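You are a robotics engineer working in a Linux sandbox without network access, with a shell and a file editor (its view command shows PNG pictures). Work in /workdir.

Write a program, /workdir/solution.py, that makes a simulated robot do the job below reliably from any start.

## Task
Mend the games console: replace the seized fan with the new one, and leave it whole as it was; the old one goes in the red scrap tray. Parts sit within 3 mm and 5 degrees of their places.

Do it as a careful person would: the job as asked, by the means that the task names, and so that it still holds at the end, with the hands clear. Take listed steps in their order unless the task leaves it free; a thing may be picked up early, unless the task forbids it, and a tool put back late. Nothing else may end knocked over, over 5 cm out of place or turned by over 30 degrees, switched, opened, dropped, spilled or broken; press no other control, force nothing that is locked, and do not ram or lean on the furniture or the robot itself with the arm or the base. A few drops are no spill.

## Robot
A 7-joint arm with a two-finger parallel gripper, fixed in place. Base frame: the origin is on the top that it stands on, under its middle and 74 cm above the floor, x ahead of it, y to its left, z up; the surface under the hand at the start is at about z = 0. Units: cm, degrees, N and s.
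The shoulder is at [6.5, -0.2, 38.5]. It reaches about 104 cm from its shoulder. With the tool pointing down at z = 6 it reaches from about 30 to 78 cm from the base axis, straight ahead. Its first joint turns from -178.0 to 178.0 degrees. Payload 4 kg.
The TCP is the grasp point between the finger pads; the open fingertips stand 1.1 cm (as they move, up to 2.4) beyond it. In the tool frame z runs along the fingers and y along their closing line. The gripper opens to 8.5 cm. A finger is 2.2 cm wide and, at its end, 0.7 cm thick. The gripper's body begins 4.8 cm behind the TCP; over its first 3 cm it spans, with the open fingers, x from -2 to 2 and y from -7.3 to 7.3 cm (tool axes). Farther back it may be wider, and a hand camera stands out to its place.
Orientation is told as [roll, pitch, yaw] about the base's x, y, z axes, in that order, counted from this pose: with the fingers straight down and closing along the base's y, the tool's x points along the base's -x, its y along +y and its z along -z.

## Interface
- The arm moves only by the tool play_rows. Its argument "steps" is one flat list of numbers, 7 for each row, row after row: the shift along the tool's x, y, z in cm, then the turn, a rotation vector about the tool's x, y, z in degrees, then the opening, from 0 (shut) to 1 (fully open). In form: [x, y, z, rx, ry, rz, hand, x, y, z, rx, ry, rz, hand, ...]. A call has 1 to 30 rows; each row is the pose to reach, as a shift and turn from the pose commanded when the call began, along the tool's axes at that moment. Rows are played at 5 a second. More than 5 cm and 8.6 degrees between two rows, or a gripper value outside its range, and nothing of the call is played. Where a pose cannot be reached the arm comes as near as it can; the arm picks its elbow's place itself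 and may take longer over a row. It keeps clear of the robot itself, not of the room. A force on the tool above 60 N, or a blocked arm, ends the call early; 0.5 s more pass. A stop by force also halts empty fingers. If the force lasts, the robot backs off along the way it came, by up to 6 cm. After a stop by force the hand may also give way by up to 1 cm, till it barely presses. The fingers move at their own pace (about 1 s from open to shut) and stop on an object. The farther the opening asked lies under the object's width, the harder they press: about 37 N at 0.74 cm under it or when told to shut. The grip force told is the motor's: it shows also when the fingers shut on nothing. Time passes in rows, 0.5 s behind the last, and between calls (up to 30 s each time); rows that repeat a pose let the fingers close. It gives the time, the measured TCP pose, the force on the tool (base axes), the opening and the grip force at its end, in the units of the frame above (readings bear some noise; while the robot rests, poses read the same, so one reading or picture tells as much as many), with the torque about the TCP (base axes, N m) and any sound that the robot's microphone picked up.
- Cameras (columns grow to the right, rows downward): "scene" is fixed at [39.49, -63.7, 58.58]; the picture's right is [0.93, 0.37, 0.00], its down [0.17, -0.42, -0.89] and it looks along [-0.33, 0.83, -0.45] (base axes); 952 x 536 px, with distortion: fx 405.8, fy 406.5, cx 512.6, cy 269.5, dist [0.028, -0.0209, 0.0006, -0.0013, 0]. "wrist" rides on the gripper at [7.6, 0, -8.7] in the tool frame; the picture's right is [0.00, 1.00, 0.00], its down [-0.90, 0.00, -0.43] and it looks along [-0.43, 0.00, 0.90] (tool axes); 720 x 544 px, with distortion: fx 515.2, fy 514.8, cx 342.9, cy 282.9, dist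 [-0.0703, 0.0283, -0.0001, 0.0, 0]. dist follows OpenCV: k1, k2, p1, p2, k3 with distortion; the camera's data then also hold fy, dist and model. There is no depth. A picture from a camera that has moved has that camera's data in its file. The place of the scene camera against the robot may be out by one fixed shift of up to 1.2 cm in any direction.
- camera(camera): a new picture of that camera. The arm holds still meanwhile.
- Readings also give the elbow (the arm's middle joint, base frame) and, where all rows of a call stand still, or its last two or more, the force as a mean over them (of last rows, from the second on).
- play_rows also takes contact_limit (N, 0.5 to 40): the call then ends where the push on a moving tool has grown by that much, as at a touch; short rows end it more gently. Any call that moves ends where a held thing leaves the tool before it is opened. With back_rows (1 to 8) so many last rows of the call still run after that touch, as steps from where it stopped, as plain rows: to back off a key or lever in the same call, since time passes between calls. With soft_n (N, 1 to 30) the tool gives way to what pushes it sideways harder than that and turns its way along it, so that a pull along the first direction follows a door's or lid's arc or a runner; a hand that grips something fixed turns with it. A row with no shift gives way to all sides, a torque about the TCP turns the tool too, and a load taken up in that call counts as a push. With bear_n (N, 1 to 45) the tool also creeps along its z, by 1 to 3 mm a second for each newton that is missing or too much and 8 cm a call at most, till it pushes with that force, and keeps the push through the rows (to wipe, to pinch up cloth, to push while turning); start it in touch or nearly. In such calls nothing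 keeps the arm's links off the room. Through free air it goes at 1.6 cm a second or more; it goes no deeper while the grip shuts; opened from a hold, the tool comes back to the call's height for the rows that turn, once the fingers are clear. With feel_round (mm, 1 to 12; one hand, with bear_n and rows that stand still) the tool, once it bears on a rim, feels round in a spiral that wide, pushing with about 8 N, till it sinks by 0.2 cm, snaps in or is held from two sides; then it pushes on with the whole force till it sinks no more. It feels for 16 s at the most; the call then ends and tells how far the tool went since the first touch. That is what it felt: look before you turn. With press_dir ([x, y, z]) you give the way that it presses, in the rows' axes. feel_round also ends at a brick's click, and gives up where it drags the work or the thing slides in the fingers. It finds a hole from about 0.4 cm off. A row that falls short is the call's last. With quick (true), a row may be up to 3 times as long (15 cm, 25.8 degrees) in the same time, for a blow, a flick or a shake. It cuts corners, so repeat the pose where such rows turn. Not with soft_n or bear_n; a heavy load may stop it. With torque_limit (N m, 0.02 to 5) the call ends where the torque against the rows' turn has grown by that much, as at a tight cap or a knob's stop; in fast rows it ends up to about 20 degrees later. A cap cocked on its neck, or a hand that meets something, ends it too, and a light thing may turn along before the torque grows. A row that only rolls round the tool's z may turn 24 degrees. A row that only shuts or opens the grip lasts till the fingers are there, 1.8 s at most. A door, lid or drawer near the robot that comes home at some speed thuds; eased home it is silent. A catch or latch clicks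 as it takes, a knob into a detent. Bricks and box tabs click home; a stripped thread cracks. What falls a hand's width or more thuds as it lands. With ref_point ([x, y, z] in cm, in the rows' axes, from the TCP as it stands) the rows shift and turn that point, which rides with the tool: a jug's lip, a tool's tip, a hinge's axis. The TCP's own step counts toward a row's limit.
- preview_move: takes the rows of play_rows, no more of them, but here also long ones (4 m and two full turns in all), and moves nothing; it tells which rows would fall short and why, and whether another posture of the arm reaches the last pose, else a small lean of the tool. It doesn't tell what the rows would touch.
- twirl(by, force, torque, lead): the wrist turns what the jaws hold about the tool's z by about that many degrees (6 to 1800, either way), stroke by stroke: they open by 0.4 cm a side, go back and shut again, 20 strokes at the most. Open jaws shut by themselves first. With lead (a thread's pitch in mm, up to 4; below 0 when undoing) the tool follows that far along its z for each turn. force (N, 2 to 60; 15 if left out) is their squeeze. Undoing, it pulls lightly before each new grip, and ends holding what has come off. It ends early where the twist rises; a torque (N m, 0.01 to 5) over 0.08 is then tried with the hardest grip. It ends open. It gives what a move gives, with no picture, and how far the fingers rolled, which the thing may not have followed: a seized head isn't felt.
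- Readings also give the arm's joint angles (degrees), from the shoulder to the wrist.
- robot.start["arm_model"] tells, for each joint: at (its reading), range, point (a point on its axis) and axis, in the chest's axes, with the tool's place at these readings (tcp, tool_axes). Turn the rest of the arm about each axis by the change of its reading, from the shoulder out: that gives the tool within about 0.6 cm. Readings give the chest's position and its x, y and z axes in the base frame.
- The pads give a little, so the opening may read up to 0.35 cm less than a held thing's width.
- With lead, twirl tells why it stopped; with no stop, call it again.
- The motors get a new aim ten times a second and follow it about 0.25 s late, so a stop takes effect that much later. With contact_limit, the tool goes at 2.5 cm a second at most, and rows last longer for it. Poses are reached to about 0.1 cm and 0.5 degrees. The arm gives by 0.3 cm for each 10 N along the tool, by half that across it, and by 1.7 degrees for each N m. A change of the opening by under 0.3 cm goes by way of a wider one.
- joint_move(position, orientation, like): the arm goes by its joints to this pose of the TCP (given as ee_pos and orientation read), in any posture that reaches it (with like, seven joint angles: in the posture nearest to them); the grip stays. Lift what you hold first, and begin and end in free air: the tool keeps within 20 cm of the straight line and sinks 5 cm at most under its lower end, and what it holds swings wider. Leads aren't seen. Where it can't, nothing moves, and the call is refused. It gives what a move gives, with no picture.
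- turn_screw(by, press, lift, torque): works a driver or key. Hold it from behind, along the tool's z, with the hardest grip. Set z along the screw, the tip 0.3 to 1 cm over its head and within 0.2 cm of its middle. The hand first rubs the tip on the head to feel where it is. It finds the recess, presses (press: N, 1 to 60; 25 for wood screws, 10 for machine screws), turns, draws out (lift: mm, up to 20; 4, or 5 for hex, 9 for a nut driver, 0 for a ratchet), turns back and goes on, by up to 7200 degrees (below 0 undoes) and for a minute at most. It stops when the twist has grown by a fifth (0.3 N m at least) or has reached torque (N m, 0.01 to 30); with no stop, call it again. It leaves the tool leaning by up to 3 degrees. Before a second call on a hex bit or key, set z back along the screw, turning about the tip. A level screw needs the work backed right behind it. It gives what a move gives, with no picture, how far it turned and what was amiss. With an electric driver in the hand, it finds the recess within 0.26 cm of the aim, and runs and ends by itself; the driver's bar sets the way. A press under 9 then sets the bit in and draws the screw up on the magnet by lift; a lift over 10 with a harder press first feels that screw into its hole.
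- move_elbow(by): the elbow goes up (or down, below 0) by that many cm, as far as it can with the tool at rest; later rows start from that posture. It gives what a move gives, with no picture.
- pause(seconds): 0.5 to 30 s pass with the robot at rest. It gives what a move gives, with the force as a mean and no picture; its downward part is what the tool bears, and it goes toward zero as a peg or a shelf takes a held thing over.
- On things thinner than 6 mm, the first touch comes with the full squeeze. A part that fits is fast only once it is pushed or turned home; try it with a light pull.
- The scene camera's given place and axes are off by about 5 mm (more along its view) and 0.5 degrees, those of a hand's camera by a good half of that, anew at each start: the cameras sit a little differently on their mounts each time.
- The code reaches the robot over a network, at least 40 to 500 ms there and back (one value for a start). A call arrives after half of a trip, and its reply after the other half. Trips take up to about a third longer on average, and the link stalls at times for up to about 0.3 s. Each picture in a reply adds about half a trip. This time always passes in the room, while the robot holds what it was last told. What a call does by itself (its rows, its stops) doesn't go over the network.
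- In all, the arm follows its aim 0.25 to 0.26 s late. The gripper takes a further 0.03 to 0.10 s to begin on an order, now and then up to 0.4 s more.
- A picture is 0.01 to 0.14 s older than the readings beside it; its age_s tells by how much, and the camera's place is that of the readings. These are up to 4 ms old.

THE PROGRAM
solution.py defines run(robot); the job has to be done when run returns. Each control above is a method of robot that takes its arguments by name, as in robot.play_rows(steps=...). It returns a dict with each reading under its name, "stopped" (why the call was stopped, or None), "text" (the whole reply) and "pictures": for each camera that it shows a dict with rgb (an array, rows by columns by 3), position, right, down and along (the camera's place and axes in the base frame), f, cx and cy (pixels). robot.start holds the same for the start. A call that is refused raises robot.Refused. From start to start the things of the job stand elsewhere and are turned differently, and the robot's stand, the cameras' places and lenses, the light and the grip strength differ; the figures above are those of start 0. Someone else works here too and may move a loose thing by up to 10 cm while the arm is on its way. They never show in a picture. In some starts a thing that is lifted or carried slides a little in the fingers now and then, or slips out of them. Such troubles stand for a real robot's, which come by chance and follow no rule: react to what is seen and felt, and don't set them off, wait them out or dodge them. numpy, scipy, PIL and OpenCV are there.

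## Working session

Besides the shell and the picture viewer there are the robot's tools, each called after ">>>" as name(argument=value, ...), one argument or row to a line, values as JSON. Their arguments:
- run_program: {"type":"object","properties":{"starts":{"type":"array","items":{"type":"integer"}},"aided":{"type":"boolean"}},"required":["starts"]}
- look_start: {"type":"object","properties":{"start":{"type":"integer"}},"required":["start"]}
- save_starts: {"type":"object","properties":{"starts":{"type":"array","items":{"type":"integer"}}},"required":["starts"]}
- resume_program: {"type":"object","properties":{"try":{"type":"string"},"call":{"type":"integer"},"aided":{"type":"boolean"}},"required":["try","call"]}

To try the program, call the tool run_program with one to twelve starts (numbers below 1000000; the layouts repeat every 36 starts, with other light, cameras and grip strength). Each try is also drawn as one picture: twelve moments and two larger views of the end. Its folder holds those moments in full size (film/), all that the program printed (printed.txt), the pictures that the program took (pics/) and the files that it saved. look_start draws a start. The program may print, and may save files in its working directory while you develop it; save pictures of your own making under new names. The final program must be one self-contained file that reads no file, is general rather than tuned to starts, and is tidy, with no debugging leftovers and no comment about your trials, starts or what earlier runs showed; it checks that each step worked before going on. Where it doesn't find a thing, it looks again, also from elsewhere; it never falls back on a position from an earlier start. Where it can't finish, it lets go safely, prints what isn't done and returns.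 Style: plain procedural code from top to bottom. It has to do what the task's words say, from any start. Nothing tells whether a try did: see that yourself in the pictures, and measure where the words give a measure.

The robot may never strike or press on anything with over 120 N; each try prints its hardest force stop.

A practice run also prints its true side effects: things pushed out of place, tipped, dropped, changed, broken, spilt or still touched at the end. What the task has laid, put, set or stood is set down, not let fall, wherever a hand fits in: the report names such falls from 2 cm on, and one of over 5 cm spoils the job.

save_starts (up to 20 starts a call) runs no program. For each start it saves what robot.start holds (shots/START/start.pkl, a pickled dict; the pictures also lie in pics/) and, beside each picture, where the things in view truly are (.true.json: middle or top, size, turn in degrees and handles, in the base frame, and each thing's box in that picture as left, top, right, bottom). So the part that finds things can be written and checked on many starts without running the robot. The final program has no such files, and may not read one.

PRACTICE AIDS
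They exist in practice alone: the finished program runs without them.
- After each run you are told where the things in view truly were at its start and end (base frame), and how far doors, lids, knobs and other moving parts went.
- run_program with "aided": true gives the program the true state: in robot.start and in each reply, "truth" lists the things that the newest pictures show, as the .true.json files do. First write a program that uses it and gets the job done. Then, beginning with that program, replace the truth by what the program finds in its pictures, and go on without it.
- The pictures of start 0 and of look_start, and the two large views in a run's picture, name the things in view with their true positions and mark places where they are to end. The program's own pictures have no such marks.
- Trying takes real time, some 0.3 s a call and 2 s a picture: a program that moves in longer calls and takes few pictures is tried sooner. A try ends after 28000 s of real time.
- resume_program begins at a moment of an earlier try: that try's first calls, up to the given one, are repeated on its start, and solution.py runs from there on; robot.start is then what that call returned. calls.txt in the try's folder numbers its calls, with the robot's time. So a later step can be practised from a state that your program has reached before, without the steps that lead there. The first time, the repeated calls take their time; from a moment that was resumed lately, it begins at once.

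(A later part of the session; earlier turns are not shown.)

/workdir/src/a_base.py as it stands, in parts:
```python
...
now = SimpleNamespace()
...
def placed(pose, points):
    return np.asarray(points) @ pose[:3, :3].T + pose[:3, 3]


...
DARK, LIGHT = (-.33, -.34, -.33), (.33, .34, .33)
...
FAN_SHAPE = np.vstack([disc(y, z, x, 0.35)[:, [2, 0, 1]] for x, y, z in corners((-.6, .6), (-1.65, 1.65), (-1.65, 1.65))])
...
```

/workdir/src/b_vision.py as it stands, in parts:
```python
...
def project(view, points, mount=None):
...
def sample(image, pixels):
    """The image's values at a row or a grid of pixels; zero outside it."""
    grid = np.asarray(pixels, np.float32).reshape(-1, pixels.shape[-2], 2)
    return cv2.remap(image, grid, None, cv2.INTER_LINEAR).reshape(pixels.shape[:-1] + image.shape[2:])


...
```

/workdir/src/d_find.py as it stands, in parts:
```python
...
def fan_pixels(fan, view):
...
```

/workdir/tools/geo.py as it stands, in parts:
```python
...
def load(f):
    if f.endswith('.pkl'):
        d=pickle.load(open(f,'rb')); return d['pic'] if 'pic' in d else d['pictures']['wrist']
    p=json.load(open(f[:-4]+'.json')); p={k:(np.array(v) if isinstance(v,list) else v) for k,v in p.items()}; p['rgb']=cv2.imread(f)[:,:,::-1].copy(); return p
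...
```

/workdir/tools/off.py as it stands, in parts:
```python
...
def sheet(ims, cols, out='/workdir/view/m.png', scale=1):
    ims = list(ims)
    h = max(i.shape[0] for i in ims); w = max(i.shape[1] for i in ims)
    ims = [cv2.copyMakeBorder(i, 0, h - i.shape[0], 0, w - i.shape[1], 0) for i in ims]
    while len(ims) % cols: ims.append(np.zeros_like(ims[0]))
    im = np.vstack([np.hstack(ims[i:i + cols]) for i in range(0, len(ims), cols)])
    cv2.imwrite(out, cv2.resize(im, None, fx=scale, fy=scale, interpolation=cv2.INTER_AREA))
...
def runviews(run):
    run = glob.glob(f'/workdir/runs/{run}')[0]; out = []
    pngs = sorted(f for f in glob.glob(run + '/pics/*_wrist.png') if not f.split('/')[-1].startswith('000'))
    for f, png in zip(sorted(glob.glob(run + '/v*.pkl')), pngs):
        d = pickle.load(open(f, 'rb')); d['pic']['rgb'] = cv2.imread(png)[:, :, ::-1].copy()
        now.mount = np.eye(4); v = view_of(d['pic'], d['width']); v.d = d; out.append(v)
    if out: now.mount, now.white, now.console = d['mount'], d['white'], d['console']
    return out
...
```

```bash
cd /workdir && grep -n "" runs/022_start11/log.txt | cut -c1-260 | sed -n 12,110p
```

```text
12:[ 34.1] calibrate -> (array([ 22.25,  68.05,   0.  ,   0.  ,   0.  , -90.02]), array([ 0.26,  0.11, -0.59,  0.4 , -0.05,  0.09]), 0.95)
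13:        38.0 play_ [13.0, 43.34, 11.89] [-0.1, 0.1, 160.8] F [0.0, 0.5, 0.0] w 8.5 J [ 84  42   5 108  -6  30 -94]  
14:        42.1 play_ [12.86, 42.3, 12.13] [-0.1, 0.0, -99.4] F [-0.6, 0.4, 0.1] w 8.5 J [ 67  43 -20 109  26  32 -24]  
15:        46.2 play_ [13.95, 42.98, 12.07] [0.1, 0.1, 0.4] F [0.0, 0.2, 1.4] w 8.5 J [ 50  52 -46 107  53  45  55]  
16:[ 46.2] examine_fan new fan -> (True, '[ 25.25  -9.17   0.62 167.04 -82.76 128.92] share 0.79 v12', ([13.1, 42.8, 0.6], -43.0, 90))
17:        48.8 play_ [10.25, 41.64, 6.39] [-1.9, -27.6, 26.8] F [-0.2, 0.2, -0.6] w 5.61 J [ 85  55 -26 120  90  48  19]  
18:[ 48.8] confirm new fan -> [ 25.19  -9.09   0.52  -4.04 -89.11 120.44] share 0.96 v13
19:        50.0 play_ [10.67, 41.67, 4.38] [-0.4, -34.3, 26.3] F [-1.0, -0.7, -0.5] w 5.61 J [ 91  61 -23 121  99  54   6]  
20:        51.1 play_ [11.62, 42.01, 3.44] [-0.3, -34.3, 26.8] F [-0.5, 0.0, 0.0] w 5.61 J [ 90  62 -22 121 102  53   5]  
21:        52.4 play_ [11.77, 42.23, 2.46] [0.2, -33.9, 26.5] F [0.5, 0.2, -0.1] w 5.61 J [ 90  63 -22 121 104  53   4]  
22:        54.3 play_ [11.77, 42.22, 2.49] [0.2, -33.8, 26.5] F [0.3, 0.6, 0.1] w 3.97 J [ 89  63 -22 121 104  53   4]  
23:[ 54.3] take new fan -> (array([ 0.15,  0.04,  0.07, -0.32,  0.32, -0.07]), 3.97)
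24:[ 54.3] take_fan new fan -> slanted
25:        58.9 play_ [8.04, 46.31, 7.57] [42.6, -3.5, -76.4] F [-1.3, 0.2, -0.9] w 3.97 J [100  62 -21 101  72  65 -68]  
26:        63.1 play_ [3.12, 50.01, 6.0] [0.2, 55.4, -179.4] F [0.1, -1.2, 0.0] w 3.97 J [ 117   74   -4   73   52   77 -152]  
27:[ 63.1] check_hold -> True [ 17.98 -17.17   4.46  -0.13   0.08 -89.32] share 0.95 v14 slide [ 0.15  0.04  0.07 -0.32  0.32 -0.07]
28:        64.1 play_ [3.31, 50.02, 5.52] [0.3, 55.5, -179.3] F [0.6, 0.6, 0.0] w 3.97 J [ 117   75   -4   73   52   77 -153]  
29:        65.3 play_ [3.36, 49.97, 4.23] [0.6, 55.2, -178.6] F [-1.0, -1.0, 0.0] w 3.97 J [ 117   76   -4   73   52   76 -153]  
30:        66.9 play_ [3.38, 50.07, 3.46] [0.4, 55.3, -178.8] F [0.6, 0.1, 0.6] w 3.97 J [ 117   77   -4   72   52   75 -153] stopped in row 5: the force on the tool changed by as much as was asked; the commanded pose now lies on the row's line, as far along a
31:        68.0 play_ [3.38, 50.06, 3.45] [0.4, 55.3, -178.8] F [-0.1, -0.3, 0.1] w 5.59 J [ 117   77   -4   72   52   75 -153]  
32:        69.2 play_ [0.03, 49.93, 5.81] [0.4, 55.2, -178.8] F [-0.2, 0.1, 0.1] w 5.59 J [ 120   75   -5   70   50   79 -152]  
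33:[ 69.2] set_down -> [ 18.   -17.     2.     0.     0.   -89.11]
34:        72.2 play_ [4.68, 50.24, 12.07] [0.2, 0.0, 170.6] F [0.7, 0.1, -1.1] w 8.53 J [  74   51  -29   94   33   44 -127]  
35:        76.3 play_ [5.18, 49.36, 11.97] [0.2, 0.2, -89.0] F [0.3, -0.4, 0.0] w 8.53 J [ 62  59 -52  95  56  55 -44]  
36:        80.5 play_ [5.95, 50.14, 11.99] [0.1, 0.2, 10.8] F [-0.8, 0.3, 0.4] w 8.53 J [ 55  69 -68  94  69  68  50]  
37:[ 80.5] examine_fan new fan -> (True, '[ 17.94 -17.06   2.04   0.85  -0.41 -88.99] share 0.11 v17', ([5.2, 50.1, 2.0], -179.0, 0))
38:        85.3 play_ [22.74, 67.23, 14.28] [0.2, 7.9, -89.9] F [-0.2, 0.1, 0.1] w 5.01 J [ 57  72 -56  54  56  68 -11]  
39:[ 85.3] confirm lid -> [0.02 0.02 0.   0.01 0.13 0.03] share 0.94 v18
40:        86.3 play_ [22.93, 67.33, 12.53] [0.1, 8.1, -89.8] F [-1.0, 0.2, 0.6] w 5.01 J [ 57  73 -55  54  56  66 -10]  
41:        87.5 play_ [22.54, 67.52, 10.86] [0.0, 8.1, -90.4] F [-0.4, -0.1, -0.2] w 5.01 J [ 57  74 -54  54  56  65 -12]  
42:        88.5 play_ [22.73, 67.72, 10.38] [-0.1, 8.1, -89.9] F [-0.1, 0.4, 0.3] w 5.01 J [ 58  75 -54  53  56  65 -10]  
43:[ 88.5] confirm lid -> [ 0.    0.04  0.   -0.03  0.13  0.01] share 0.93 v19
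44:        90.0 play_ [22.77, 67.82, 10.39] [0.0, 8.2, -89.9] F [0.1, 3.1, 1.4] w 3.4 J [ 58  75 -54  53  56  65 -10]  
45:[ 90.0] take lid -> (array([ 0.13, -0.02, -0.09, -0.02,  0.07, -0.11]), 3.4)
46:        93.6 play_ [3.71, 67.77, 9.86] [0.0, 8.2, -89.9] F [-0.6, 0.0, -1.1] w 3.4 J [ 73  73 -52  60  58  62 -31]  heard: pop
47:[ 93.6] check_hold -> True [  0.06 -19.03  -0.54  -0.05   0.12   0.07] share 0.93 v20 slide [ 0.14 -0.01 -0.11 -0.04  0.08 -0.06]
48:        94.7 play_ [3.79, 67.86, 9.2] [0.0, 8.1, -89.9] F [0.6, -0.1, -1.8] w 3.4 J [ 73  73 -51  60  58  61 -31]  
49:        95.9 play_ [3.62, 67.9, 7.78] [0.0, 8.1, -89.9] F [-1.1, -0.2, -2.0] w 3.4 J [ 73  74 -50  60  58  60 -32]  
50:        97.5 play_ [3.71, 67.74, 7.2] [0.0, 8.2, -89.9] F [0.5, 1.0, 0.4] w 3.4 J [ 73  75 -50  60  59  59 -32] stopped in row 5: the force on the tool changed by as much as was asked; the commanded pose now lies on the row's line, as far along as the tool 
51:        98.8 play_ [3.7, 67.73, 7.2] [0.0, 8.2, -89.8] F [-0.1, 0.4, -0.3] w 5.02 J [ 73  75 -50  60  59  59 -32]  
52:       100.0 play_ [3.62, 67.13, 11.13] [0.0, 8.2, -89.8] F [0.0, 0.6, 0.5] w 5.02 J [ 72  71 -51  62  57  61 -32]  
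53:[100.0] set_down -> [  0.  -19.   -3.2   0.    0.    0. ]
54:       102.6 play_ [22.49, 67.38, 12.04] [0.0, 7.7, -90.2] F [-0.1, -0.3, -0.5] w 1.85 J [ 58  73 -54  53  56  66 -11]  
55:[102.6] confirm shield -> [-0.02  0.01  0.05  0.01  0.23 -0.05] share 0.95 v21
56:       103.6 play_ [22.21, 67.28, 10.51] [-0.1, 8.2, -90.2] F [0.7, -0.2, -0.1] w 1.85 J [ 57  74 -53  55  56  64 -12]  
57:       104.9 play_ [22.26, 67.6, 9.06] [0.3, 8.3, -89.8] F [-0.2, -1.3, -0.5] w 1.85 J [ 58  75 -52  54  56  63 -12]  
58:       105.9 play_ [22.11, 67.61, 8.24] [0.2, 8.2, -89.9] F [0.2, 0.8, -0.7] w 1.85 J [ 58  76 -52  54  57  62 -12]  
59:[105.9] confirm shield -> [ 0.    0.04  0.03 -0.06  0.28  0.07] share 0.95 v22
60:       107.4 play_ [22.23, 67.62, 8.25] [0.0, 8.0, -90.3] F [3.2, -0.3, 0.1] w 0.19 J [ 58  76 -52  54  56  62 -12]  
61:[107.4] take shield -> (array([-0.05, -0.06, -0.  , -0.11, -0.28,  0.34]), 0.19)
62:       112.1 play_ [-2.75, 41.94, 8.07] [-0.1, 7.7, -90.3] F [0.3, -0.2, -1.0] w 0.19 J [ 75  53 -41 117  77  34 -83]  
63:       113.5 play_ [-4.66, 35.73, 6.04] [-0.1, 7.7, -90.3] F [0.8, -0.5, -0.6] w 0.19 J [  82   54  -37  127   96   31 -109]  
64:[113.5] check_hold -> True [ 31.97 -26.9   -2.15  -0.14  -0.17  -0.2 ] share 0.94 v23 slide [-0.05 -0.01  0.03 -0.05 -0.13  0.06]
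65:       114.5 play_ [-4.78, 35.71, 5.6] [0.3, 7.8, -90.2] F [-0.2, -0.1, -1.3] w 0.19 J [  83   54  -37  127   97   32 -110]  
66:       115.7 play_ [-4.77, 35.79, 4.38] [0.0, 8.3, -89.8] F [0.1, 0.2, -1.4] w 0.19 J [  83   57  -37  128  102   32 -114]  
67:       117.2 play_ [-4.88, 35.62, 3.68] [0.2, 8.0, -90.1] F [0.6, 0.3, -0.5] w 0.19 J [  83   58  -36  127  103   33 -115] stopped in row 5: the force on the tool changed by as much as was asked; the commanded pose now lies on the row's line, as far along a
68:       118.3 play_ [-4.77, 35.65, 3.66] [0.2, 7.9, -90.1] F [1.0, -0.5, -0.4] w 1.81 J [  83   58  -36  127  103   33 -115]  
69:       119.3 play_ [-4.85, 35.02, 7.77] [0.1, 8.0, -90.1] F [0.3, -0.4, 0.0] w 1.81 J [  82   51  -39  129   92   32 -107]  
70:[119.3] set_down -> [ 32.  -27.   -4.6   0.    0.    0. ]
71:       123.8 play_ [21.95, 61.84, 9.68] [0.0, -0.4, -90.0] F [0.2, -0.5, -0.4] w 5.59 J [ 57  73 -51  58  53  70 -12]  
72:       124.6 play_ [22.35, 61.85, 8.33] [-0.2, 0.1, -89.9] F [0.2, 0.1, -0.7] w 5.59 J [ 56  74 -51  58  53  68 -12]  
73:       125.8 play_ [22.37, 61.87, 6.91] [-0.2, 0.0, -89.9] F [-1.0, -0.4, -0.5] w 5.59 J [ 57  75 -50  58  54  67 -12]  
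74:       127.0 play_ [22.34, 61.98, 6.13] [0.2, 0.3, -90.4] F [0.0, 1.2, -0.5] w 5.59 J [ 57  76 -49  59  54  66 -13]  
75:       128.3 play_ [22.31, 62.02, 6.13] [0.0, 0.2, -90.3] F [-2.6, -1.2, 0.5] w 4.01 J [ 57  76 -50  58  54  66 -12]  
76:[128.3] take seized fan -> (array([ 0.17,  0.07, -0.03, -0.  ,  0.2 ,  0.28]), 4.01)
77:       130.3 play_ [25.28, 57.69, 11.96] [0.1, 0.2, -98.3] F [1.4, 0.9, 1.6] w 0.0 J [ 50  68 -50  68  51  66 -20] stopped in row 7: the held thing left the tool; the commanded pose is now the measured one stopped in row 7: the held thing left the tool; the
78:[130.3] !! locate_tray the seized fan slipped out of the fingers share 0.94 v23
79:Trying again: the seized fan slipped out of the fingers
80:       132.7 play_ [22.38, 61.85, 27.73] [0.0, -0.2, -58.3] F [-0.7, -0.9, 0.5] w 8.54 J [ 58  62 -60  47  50  90  25]  
81:       136.8 play_ [29.81, 59.29, 28.23] [-0.1, -0.1, -158.5] F [-0.4, 0.2, 0.5] w 8.54 J [ 54  58 -44  47  36  85 -63]  
82:       139.5 play_ [22.34, 61.79, 11.83] [0.3, 0.2, 154.7] F [0.5, -0.5, -0.5] w 8.54 J [  62   66  -33   58   33   65 -118]  
83:       143.7 play_ [22.57, 61.03, 12.18] [-0.2, 0.2, -105.2] F [-0.1, 0.7, -0.4] w 8.54 J [ 55  70 -51  61  51  70 -27]  
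84:       147.8 play_ [23.39, 61.49, 12.0] [0.2, 0.0, -5.1] F [0.4, 0.5, -0.4] w 8.54 J [ 52  76 -65  58  64  77  70]  
85:[147.8] examine_fan seized fan -> (False, 'None share 0.16 v28', ([22.3, 61.8, 4.2], -90.0, 38))
86:       150.4 play_ [33.43, 54.67, 12.19] [0.0, -0.4, -16.1] F [0.4, 1.1, 0.2] w 8.54 J [ 39  73 -64  66  64  74  66]  
87:       154.6 play_ [32.22, 54.19, 11.95] [-0.1, -0.1, -116.1] F [0.9, 0.5, -0.2] w 8.54 J [ 43  67 -49  69  50  65 -30]  
88:       158.7 play_ [32.32, 55.12, 12.01] [-0.1, -0.2, 144.1] F [0.0, -0.2, 0.0] w 8.54 J [  51   61  -28   67   29   58 -118]  
89:[158.7] examine_fan seized fan -> (False, 'None share 0.18 v31', ([22.3, 61.8, 4.2], -90.0, 38))
90:       163.9 play_ [29.52, 65.04, 36.95] [-0.2, 25.4, -109.6] F [-0.8, 0.4, -0.2] w 8.54 J [ 45  48 -56  65  50  62 -28]  
91:       167.0 play_ [28.35, 41.3, 36.81] [0.5, 25.5, -118.7] F [-0.7, 0.6, -0.1] w 8.54 J [  8  21 -70 109  38  43 -35]  
92:       170.1 play_ [2.43, 41.2, 37.16] [-0.1, 25.9, -85.1] F [0.2, 1.1, -0.8] w 8.54 J [ 21  17 -88 117  34  40 -32]  
93:       173.2 play_ [2.41, 64.81, 36.57] [0.1, 25.1, -86.8] F [-0.1, 0.1, 0.1] w 8.54 J [ 64  43 -58  76  49  58 -32]  
94:       178.2 play_ [22.42, 62.48, 11.92] [-0.1, -0.2, 154.6] F [0.2, -0.5, 0.9] w 8.54 J [  64   65  -27   57   27   64 -115]  
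95:       182.5 play_ [22.96, 61.39, 12.08] [0.0, -0.1, -105.0] F [-0.4, 0.0, -0.7] w 8.54 J [ 57  69 -46  59  46  68 -23]  
96:       186.6 play_ [23.61, 61.97, 11.94] [0.2, 0.1, -5.8] F [0.2, 0.5, -0.8] w 8.54 J [ 54  74 -60  57  59  75  72]  
97:[186.6] examine_fan seized fan -> (False, 'None share 0.18 v38', ([22.3, 61.8, 4.2], -90.0, 38))
98:[186.6] !! search the seized fan was not found share 0.18 v38
99:Trying again: the seized fan was not found
100:       189.7 play_ [22.66, 61.95, 28.08] [0.2, 0.0, -58.4] F [0.4, -0.1, -0.4] w 8.54 J [ 58  61 -57  47  48  89  26]  
101:       193.9 play_ [29.66, 59.36, 28.04] [0.2, -0.2, -158.3] F [-0.1, -0.4, 0.2] w 8.54 J [ 54  57 -42  47  34  85 -62]  
102:       196.5 play_ [22.53, 61.78, 12.07] [0.1, 0.2, 154.2] F [-0.6, -0.6, -0.2] w 8.54 J [  63   65  -29   58   30   64 -117]  
103:       200.7 play_ [22.8, 61.06, 12.01] [0.1, 0.1, -105.1] F [0.5, 0.2, -0.1] w 8.54 J [ 56  69 -48  60  48  68 -25]  
104:       204.8 play_ [23.62, 61.34, 11.95] [0.2, 0.3, -5.5] F [0.5, 0.4, 0.7] w 8.54 J [ 52  75 -63  58  62  76  71]  
105:[204.8] examine_fan seized fan -> (False, 'None share 0.20 v43', ([22.3, 61.8, 4.2], -90.0, 38))
106:       207.4 play_ [33.04, 54.66, 12.16] [0.1, -0.1, -15.7] F [-0.7, 0.2, -0.9] w 8.54 J [ 40  72 -62  67  62  73  67]  
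107:       211.6 play_ [31.75, 54.35, 12.06] [-0.2, -0.3, -115.5] F [0.0, 0.6, 0.2] w 8.54 J [ 44  66 -47  69  47  64 -28]  
108:       215.8 play_ [31.74, 55.09, 12.02] [0.0, 0.1, 144.4] F [0.2, 0.3, 0.6] w 8.54 J [  53   60  -25   68   26   57 -117]  
109:[215.8] examine_fan seized fan -> (False, 'None share 0.08 v46', ([22.3, 61.8, 4.2], -90.0, 38))
110:       220.7 play_ [29.07, 65.06, 36.83] [0.1, 25.4, -109.5] F [-0.1, -0.1, -0.9] w 8.54 J [ 47  46 -54  66  47  61 -27]  
```

```bash
cd /workdir && grep -n -B8 -A22 "slipped" runs/022_start2/log.txt | cut -c1-300
```

```text
21-        58.5 play_ [67.66, -22.89, 11.07] [0.2, 8.2, -179.7] F [0.2, 0.5, -0.2] w 5.0 J [-37  64 -34  66  36  52   1]  
22-        59.5 play_ [67.69, -22.88, 10.24] [-0.2, 7.8, 179.8] F [0.1, 0.2, 0.0] w 5.0 J [-36  65 -34  65  35  52   1]  
23-[ 59.5] confirm lid -> [-0.02  0.01 -0.04 -0.05 -0.04  0.07] share 0.93 v14
24-        61.0 play_ [67.71, -22.81, 10.26] [-0.3, 7.8, 179.9] F [-1.2, 2.2, 0.7] w 3.38 J [-36  65 -34  65  35  52   1]  
25-[ 61.0] take lid -> (array([ 0.05, -0.08, -0.01,  0.2 , -0.16,  0.38]), 3.38)
26-        64.7 play_ [67.58, -3.85, 9.49] [-0.2, 7.9, 179.8] F [-0.1, 0.4, -0.3] w 2.5 J [-19  60 -29  77  36  43 -21]  heard: pop
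27-[ 64.7] check_hold -> True [  0.07 -18.66  -3.22  -0.15  -0.02  -0.05] share 0.23 v15 slide [ 0.42 -0.39 -2.39  0.   -0.08  0.35]
28-        66.1 play_ [67.56, -3.87, 9.49] [-0.2, 7.8, 179.8] F [0.9, -0.1, 0.4] w 0.02 J [-19  60 -29  77  36  43 -21] stopped in row 1: the held thing left the tool; the commanded pose is now the measured one stopped in row 1: the held thing left the tool; the commanded pose is now the measured on
29:[ 66.1] !! set_down the lid slipped out of the fingers share 0.23 v15
30:Trying again: the lid slipped out of the fingers
31-        68.5 play_ [71.11, -0.02, 27.95] [0.0, 0.3, -133.4] F [0.3, 0.2, -1.2] w 8.45 J [-13  59 -43  44  36  86  32]  
32-        72.6 play_ [70.9, -7.85, 28.24] [0.1, 0.0, 126.5] F [0.4, -0.4, 0.5] w 8.45 J [-15  57 -25  42  21  85 -55]  
33-        74.3 play_ [68.05, -6.41, 24.48] [0.2, 0.1, 105.9] F [-0.1, -0.1, 0.3] w 8.45 J [-15  53 -23  57  19  74 -79]  
34-        77.4 play_ [69.68, -4.32, 24.53] [0.1, -0.1, 176.2] F [0.3, -0.3, -0.1] w 8.45 J [-17  58 -36  52  31  79 -15]  
35-        80.5 play_ [68.41, -2.17, 24.55] [0.0, 0.1, -113.8] F [0.1, 0.0, -0.3] w 8.45 J [-20  59 -49  56  41  80  47]  
36-[ 80.5] search lid -> ('[  0.11 -18.66  -3.27  -0.08  -0.18  -0.1 ] share 0.97 v20', ([67.8, -3.7, 3.1], 180.0, 0))
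37-        83.7 play_ [66.92, -4.25, 11.01] [-0.1, 7.8, 179.9] F [0.5, 0.0, 0.1] w 5.0 J [-21  59 -31  78  38  45 -22]  
38-[ 83.7] confirm lid -> [  0.05 -18.62  -3.18  -0.05  -0.01  -0.02] share 0.94 v21
39-        84.7 play_ [67.18, -4.29, 9.23] [0.0, 8.2, -179.4] F [0.0, 0.2, -0.3] w 5.0 J [-20  60 -30  79  39  43 -22]  
40-        85.8 play_ [67.48, -4.3, 7.87] [-0.1, 8.1, 179.9] F [-1.3, -0.1, 0.2] w 5.0 J [-20  62 -30  78  39  42 -22]  
41-        86.8 play_ [67.52, -4.24, 7.25] [-0.1, 8.1, 179.9] F [0.1, -0.1, -0.1] w 5.0 J [-19  62 -29  78  39  41 -23]  
42-[ 86.8] confirm lid -> [  0.05 -18.62  -3.21  -0.05  -0.06  -0.05] share 0.93 v22
43-        88.3 play_ [67.56, -4.22, 7.27] [-0.1, 8.1, -179.6] F [0.3, 0.5, -0.8] w 3.41 J [-20  62 -29  78  39  41 -22]  
44-[ 88.3] take lid -> (array([ 0.06, -0.04, -0.2 ,  0.08,  0.16, -0.23]), 3.41)
45-        93.8 play_ [43.61, 2.2, 11.9] [0.0, 7.7, -179.6] F [-0.5, -1.5, -1.9] w 3.41 J [ -9  37 -16 127  49  14 -51]  
46-        94.6 play_ [43.63, 2.1, 9.77] [0.0, 8.3, -179.5] F [0.1, -0.3, -1.8] w 3.41 J [ -2  40  -7 128  53   6 -55]  
47-[ 94.6] check_hold -> True [ 23.9  -24.96  -1.08   0.1    0.13   0.39] share 0.94 v23 slide [ 0.09 -0.09 -0.56  0.08  0.17  0.13]
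48-        95.5 play_ [43.46, 2.11, 9.64] [0.1, 8.3, 180.0] F [0.5, 0.7, -1.4] w 3.41 J [ -1  40  -6 129  53   6 -56]  
49-        96.7 play_ [43.58, 2.1, 8.36] [-0.3, 8.0, 179.9] F [-0.4, -0.3, -0.3] w 3.41 J [  0  42  -4 128  53   3 -56]  
50-        98.4 play_ [43.67, 2.12, 7.64] [-0.3, 8.0, 179.9] F [0.3, 0.1, 0.4] w 3.41 J [  2  43  -2 128  53   2 -56] stopped in row 6: the force on the tool changed by as much as was asked; the commanded pose now lies on the row's line, as far along as the tool got stopped in row 6: the force on th
51-        99.7 play_ [43.65, 2.13, 7.63] [-0.3, 8.0, 179.9] F [0.1, 0.0, -0.7] w 5.05 J [  2  43  -2 128  53   2 -56]  
52-       101.0 play_ [43.15, 2.24, 11.61] [-0.3, 8.0, 179.9] F [-0.4, -0.4, 0.0] w 5.05 J [ -7  37 -14 128  50  11 -53]  
```

View /workdir/runs/022_start11/film.png

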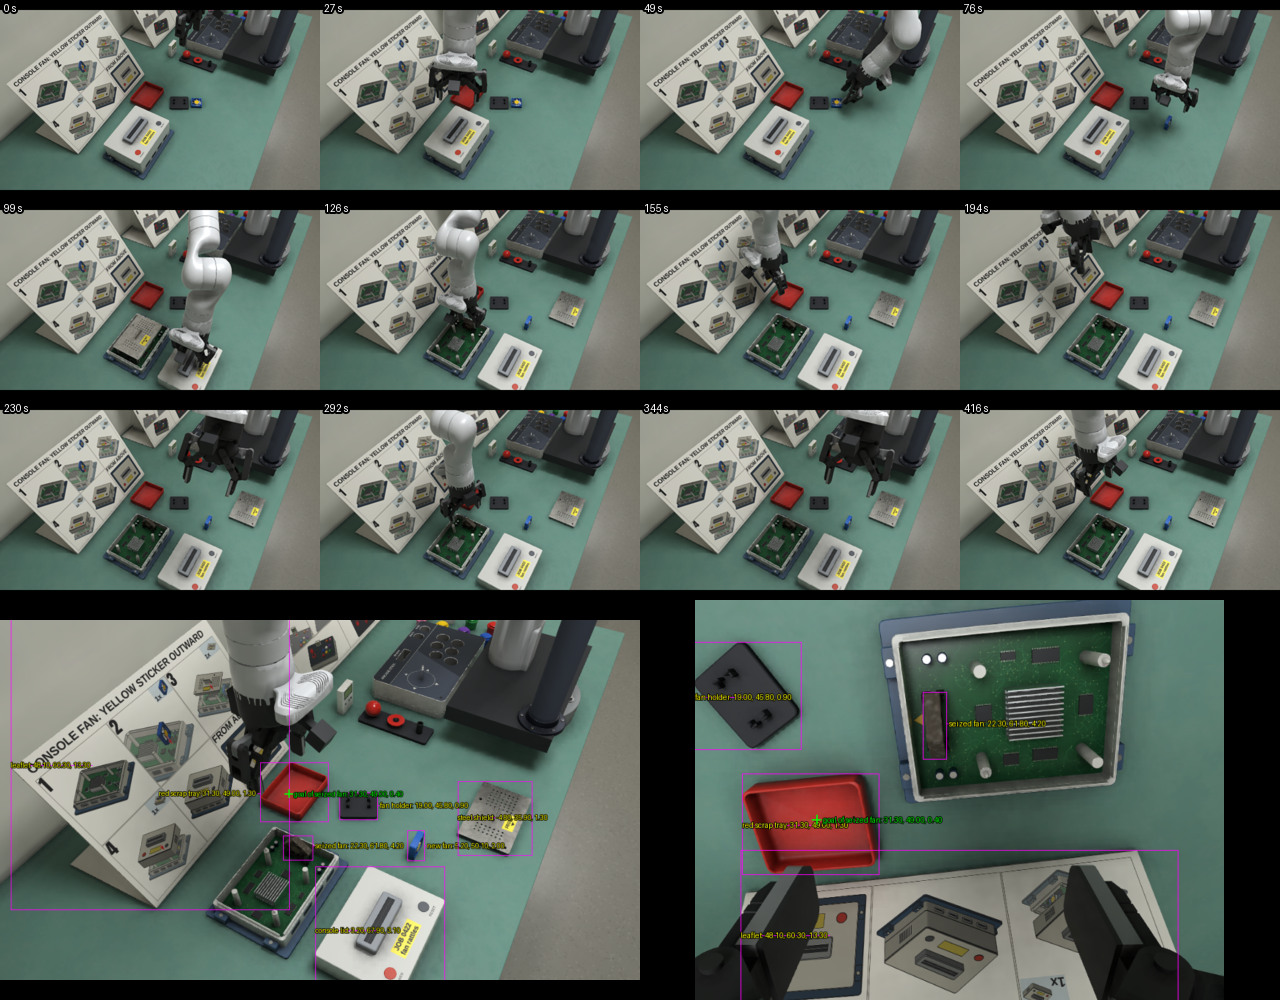

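```bash
cd /workdir && cat > /tmp/a.py <<'EOF'
exec(open('tools/off.py').read())
V=runviews('022_start11')
ims=[]
for k in (23,24,25,26,27):
    ims.append(V[k].lens['rgb'][:,:,::-1].copy())
fan=SimpleNamespace(outlines=[(FAN_SHAPE, DARK, 99)])
ims.append(np.dstack([fan_pixels(fan,V[26])*255]*3).astype(np.uint8))
sheet(ims,3,scale=0.9)
EOF
python /tmp/a.py
```

```text
(no output)
```

View /workdir/view/m.png

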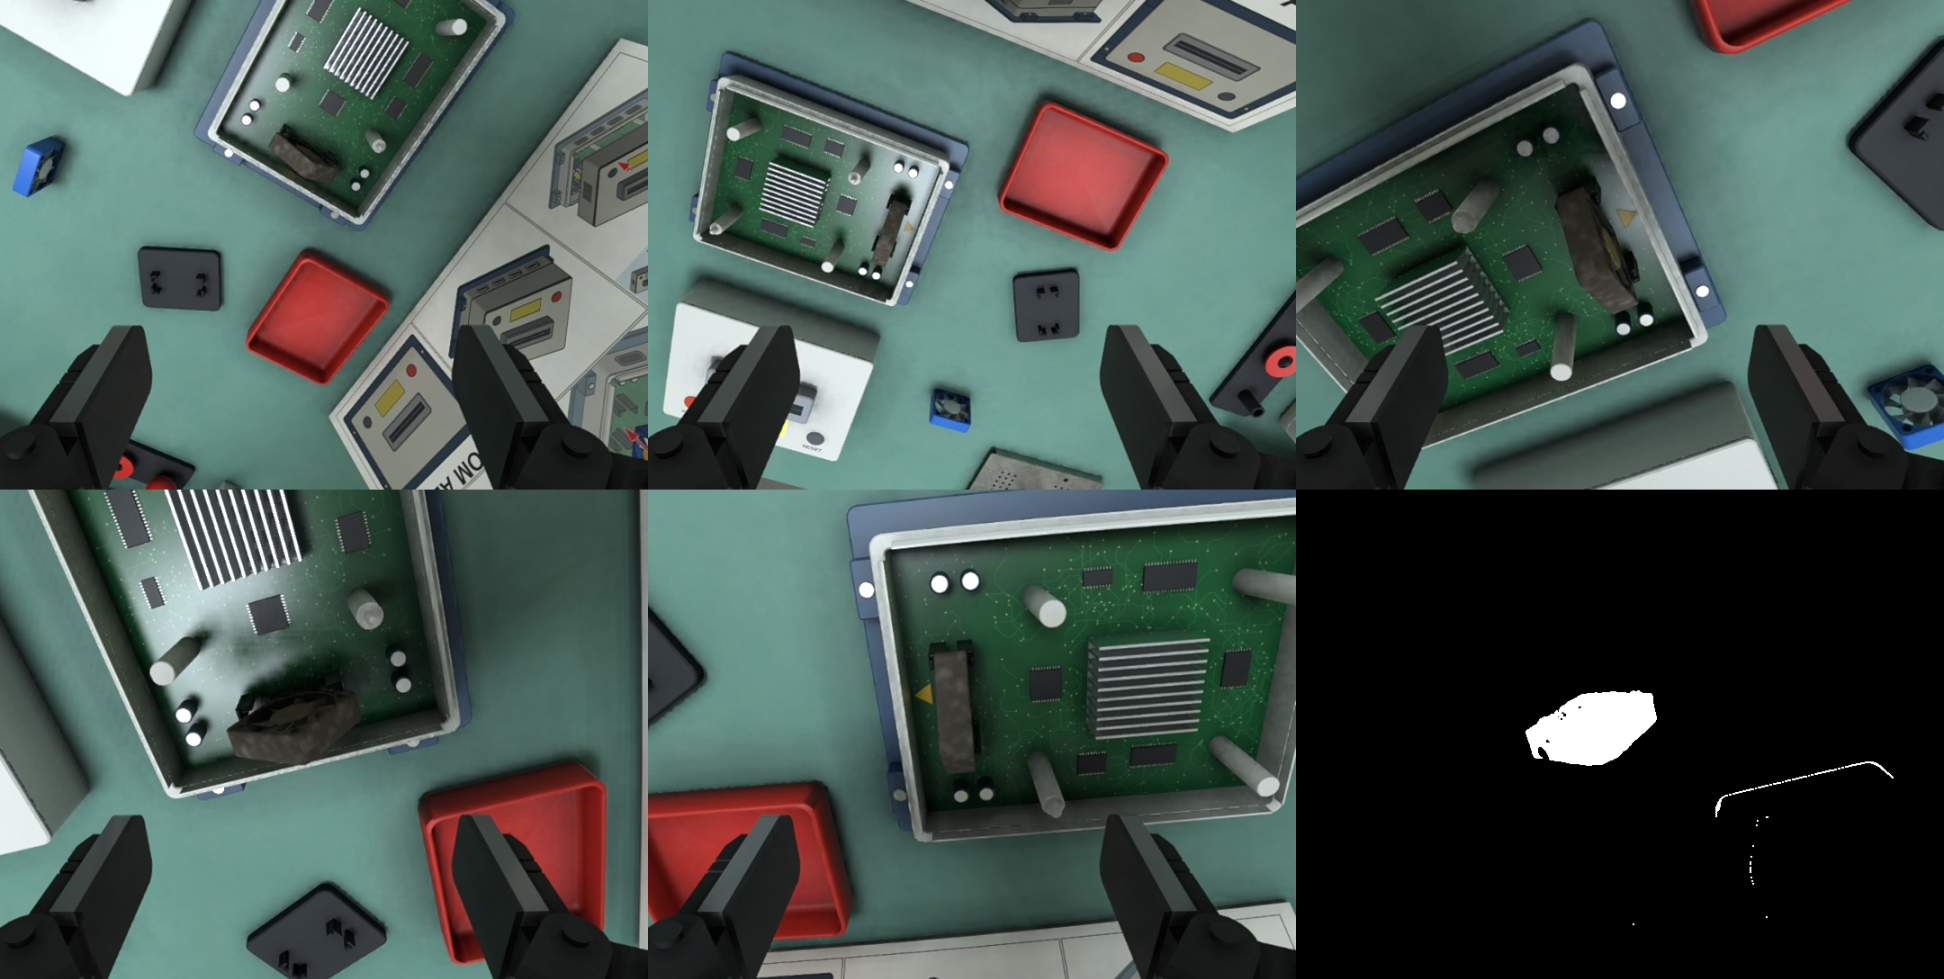

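```bash
cd /workdir && cat > /tmp/a.py <<'EOF'
exec(open('tools/off.py').read())
V=runviews('022_start11')
def ortho(v,z,s=36):
    xs=np.arange(-11,11,1/s); ys=np.arange(8.5,-8.5,-1/s)
    P=np.dstack([*np.meshgrid(xs,ys),np.full((len(ys),len(xs)),z)])
    im=sample(v.image,project(v,placed(now.console,P)))
    im=(255*(im/255)**0.6).astype(np.uint8)[:,:,::-1].copy()
    for x in range(-10,11,2):
        for y in range(-8,9,2): cv2.drawMarker(im,(int((x+11)*s),int((8.5-y)*s)),(0,255,255) if x and y else (0,0,255),0,5)
    cv2.putText(im,'z=%.1f'%z,(5,20),0,0.7,(0,0,255),2)
    return im
sheet([ortho(V[24],1.4),ortho(V[24],3.8),ortho(V[27],3.8),ortho(V[27],5.4)],2)
EOF
python /tmp/a.py
```

```text
(no output)
```

View /workdir/view/m.png

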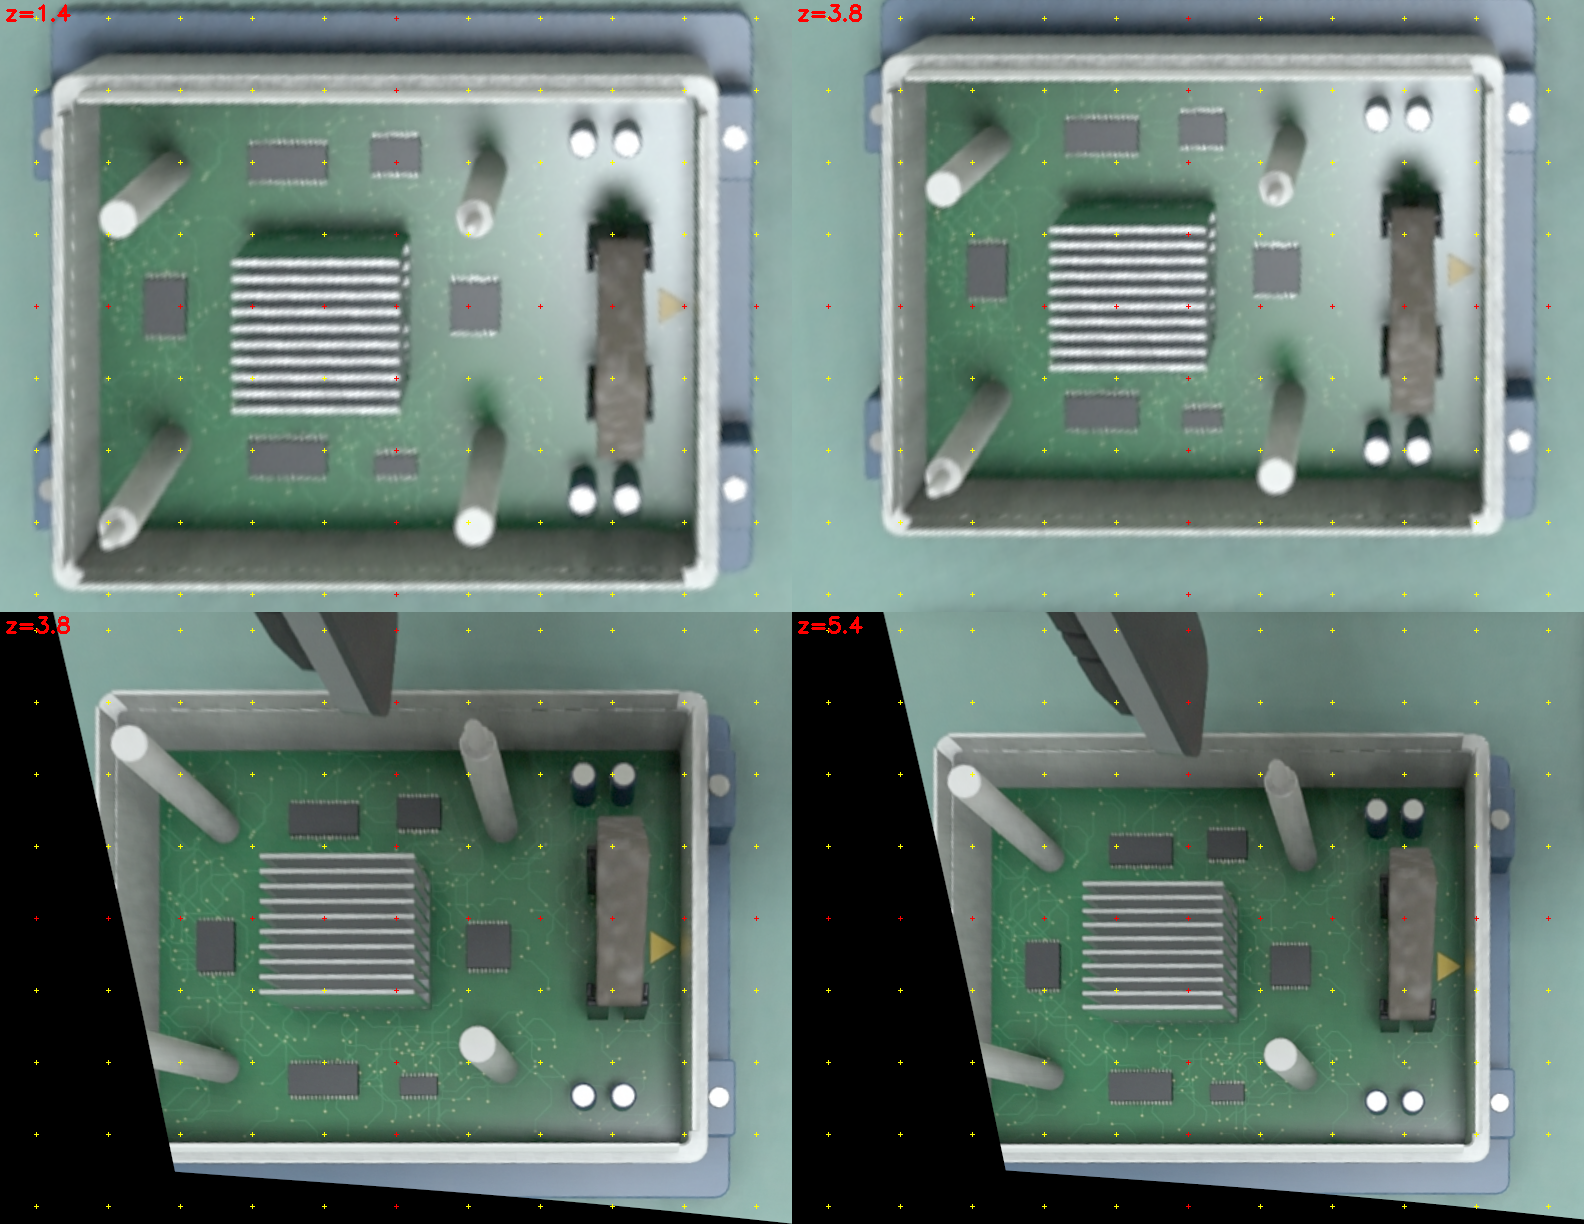

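```bash
cd /workdir && sed -n 20,40p runs/022_start11/calls.txt | cut -c1-120; cat > solution.py <<'EOF'
import numpy as np
def run(robot):
    r = robot.start
    print(r['clock'], r['joint angles'], r['elbow'])
    print([(j['range']) for j in r['arm_model']['joints']] if 'arm_model' in r and 'joints' in r['arm_model'] else list(r))
    for by in (20, 20, 3):
        r = robot.move_elbow(by=by)
        print(r['clock'], r['ee_pos'], r['joint angles'], r['elbow'], r['stopped'])
EOF
python - <<'EOF'
import pickle
d=pickle.load(open('/workdir/shots/0/start.pkl','rb')); print(d['arm_model'])
EOF
```

```text
20 34.2 s camera
21 38.0 s play_rows
22 38.0 s camera
23 42.1 s play_rows
24 42.2 s camera
25 46.2 s play_rows
26 46.3 s camera
27 48.8 s play_rows
28 48.9 s camera
29 50.0 s play_rows
30 51.1 s play_rows
31 52.4 s play_rows
32 54.3 s play_rows
33 58.9 s play_rows
34 63.1 s play_rows
35 63.2 s camera
36 64.1 s play_rows
37 65.3 s play_rows
38 66.9 s play_rows
39 68.0 s play_rows
40 69.2 s play_rows
{'at': [73.37, 36.88, -9.67, 80.57, 6.5, 63.09, 95.94], 'range': [[-175.0, 175.0], [-126.0, 126.0], [-175.0, 175.0], [2.0, 145.0], [-175.0, 175.0], [-117.0, 117.0], [-175.0, 175.0]], 'point': [[6.0, 0.0, -12.83], [6.52, -0.15, 0.0], [10.74, 11.76, 16.83], [13.73, 23.96, 33.72], [15.02, 42.54, 24.36], [15.98, 51.94, 19.56], [15.96, 51.94, 2.82]], 'axis': [[0.0, 0.0, 1.0], [-0.9581, 0.2863, 0.0], [-0.1718, -0.575, -0.7999], [-0.983, 0.1534, 0.1008], [-0.092, -0.887, 0.4525], [-0.9947, 0.1032, -0.0001], [-0.0001, 0.0, 1.0]], 'slides': [False, False, False, False, False, False, False], 'tcp': [15.96, 51.94, -11.39], 'tool_axes': [[-1.0, -0.0004, -0.0001], [-0.0004, 1.0, 0.0], [0.0001, 0.0, -1.0]]}
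```

>>> resume_program(
  try="runs/022_start11",
  call=46,
)

```text
start 11: the program ran to its end; ended at 85 s after 3 calls; force stops 0; side effects: none; picture: runs/023_start11/film.png
truly, at the start (base frame, cm): new fan middle [13.1, 42.8, 0.6], turned -43.0 degrees; console lid middle [22.3, 68.0, 6.3], turned -90.0 degrees; red scrap tray top [31.3, 49.0, 0.4], turned -90.0 degrees; fan holder middle [19.0, 45.8, 0.9], turned -62.0 degrees; red scrap tray middle [31.3, 49.0, 1.3], turned -90.0 degrees; shaft sleeve middle [17.0, 21.5, 2.1], turned -90.0 degrees; dust washer middle [22.6, 21.5, 1.9], turned -90.0 degrees; ball top middle [28.2, 21.5, 3.0], turned -90.0 degrees; peg holder middle [22.6, 21.5, 1.2], turned -90.0 degrees; memory card middle [35.3, 21.5, 3.3], turned -90.0 degrees; leaflet middle [48.1, 60.3, 13.3], turned -88.0 degrees
truly, at the end (base frame, cm): new fan middle [5.2, 50.0, 2.0], turned -179.0 degrees; console lid middle [22.3, 68.0, 6.3], turned -90.0 degrees; red scrap tray top [31.3, 49.0, 0.4], turned -90.0 degrees; fan holder middle [19.0, 45.8, 0.9], turned -62.0 degrees; red scrap tray middle [31.3, 49.0, 1.3], turned -90.0 degrees; dust washer middle [22.6, 21.5, 1.9], turned -90.0 degrees; peg holder middle [22.6, 21.5, 1.2], turned -90.0 degrees; ball top middle [28.2, 21.5, 3.0], turned -90.0 degrees; memory card middle [35.3, 21.5, 3.3], turned -90.0 degrees; leaflet middle [48.1, 60.3, 13.3], turned -88.0 degrees
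80.0 [55.7, 68.8, -67.2, 93.3, 68.1, 67.4, 50.9] [29.03, 31.67, 54.32]
['stopped', 'text', 'clock', 'ee_pos', 'orientation', 'contact_force', 'wrist_torque', 'gripper_width', 'grip_force', 'joint angles', 'elbow', 'chest position', 'chest axes', 'taken', 'pictures', 'arm_model']
82.8 [5.92, 50.19, 11.91] [79.8, 48.1, -16.2, 94.3, 18.4, 40.2, 85.9] [11.96, 30.83, 66.93] None
84.2 [5.92, 50.18, 11.89] [86.0, 46.9, -6.1, 94.6, 6.7, 38.9, 95.6] [8.58, 30.64, 67.37] None
85.0 [5.92, 50.19, 11.89] [86.0, 46.9, -6.1, 94.6, 6.7, 38.9, 95.6] [8.58, 30.64, 67.37] None
```

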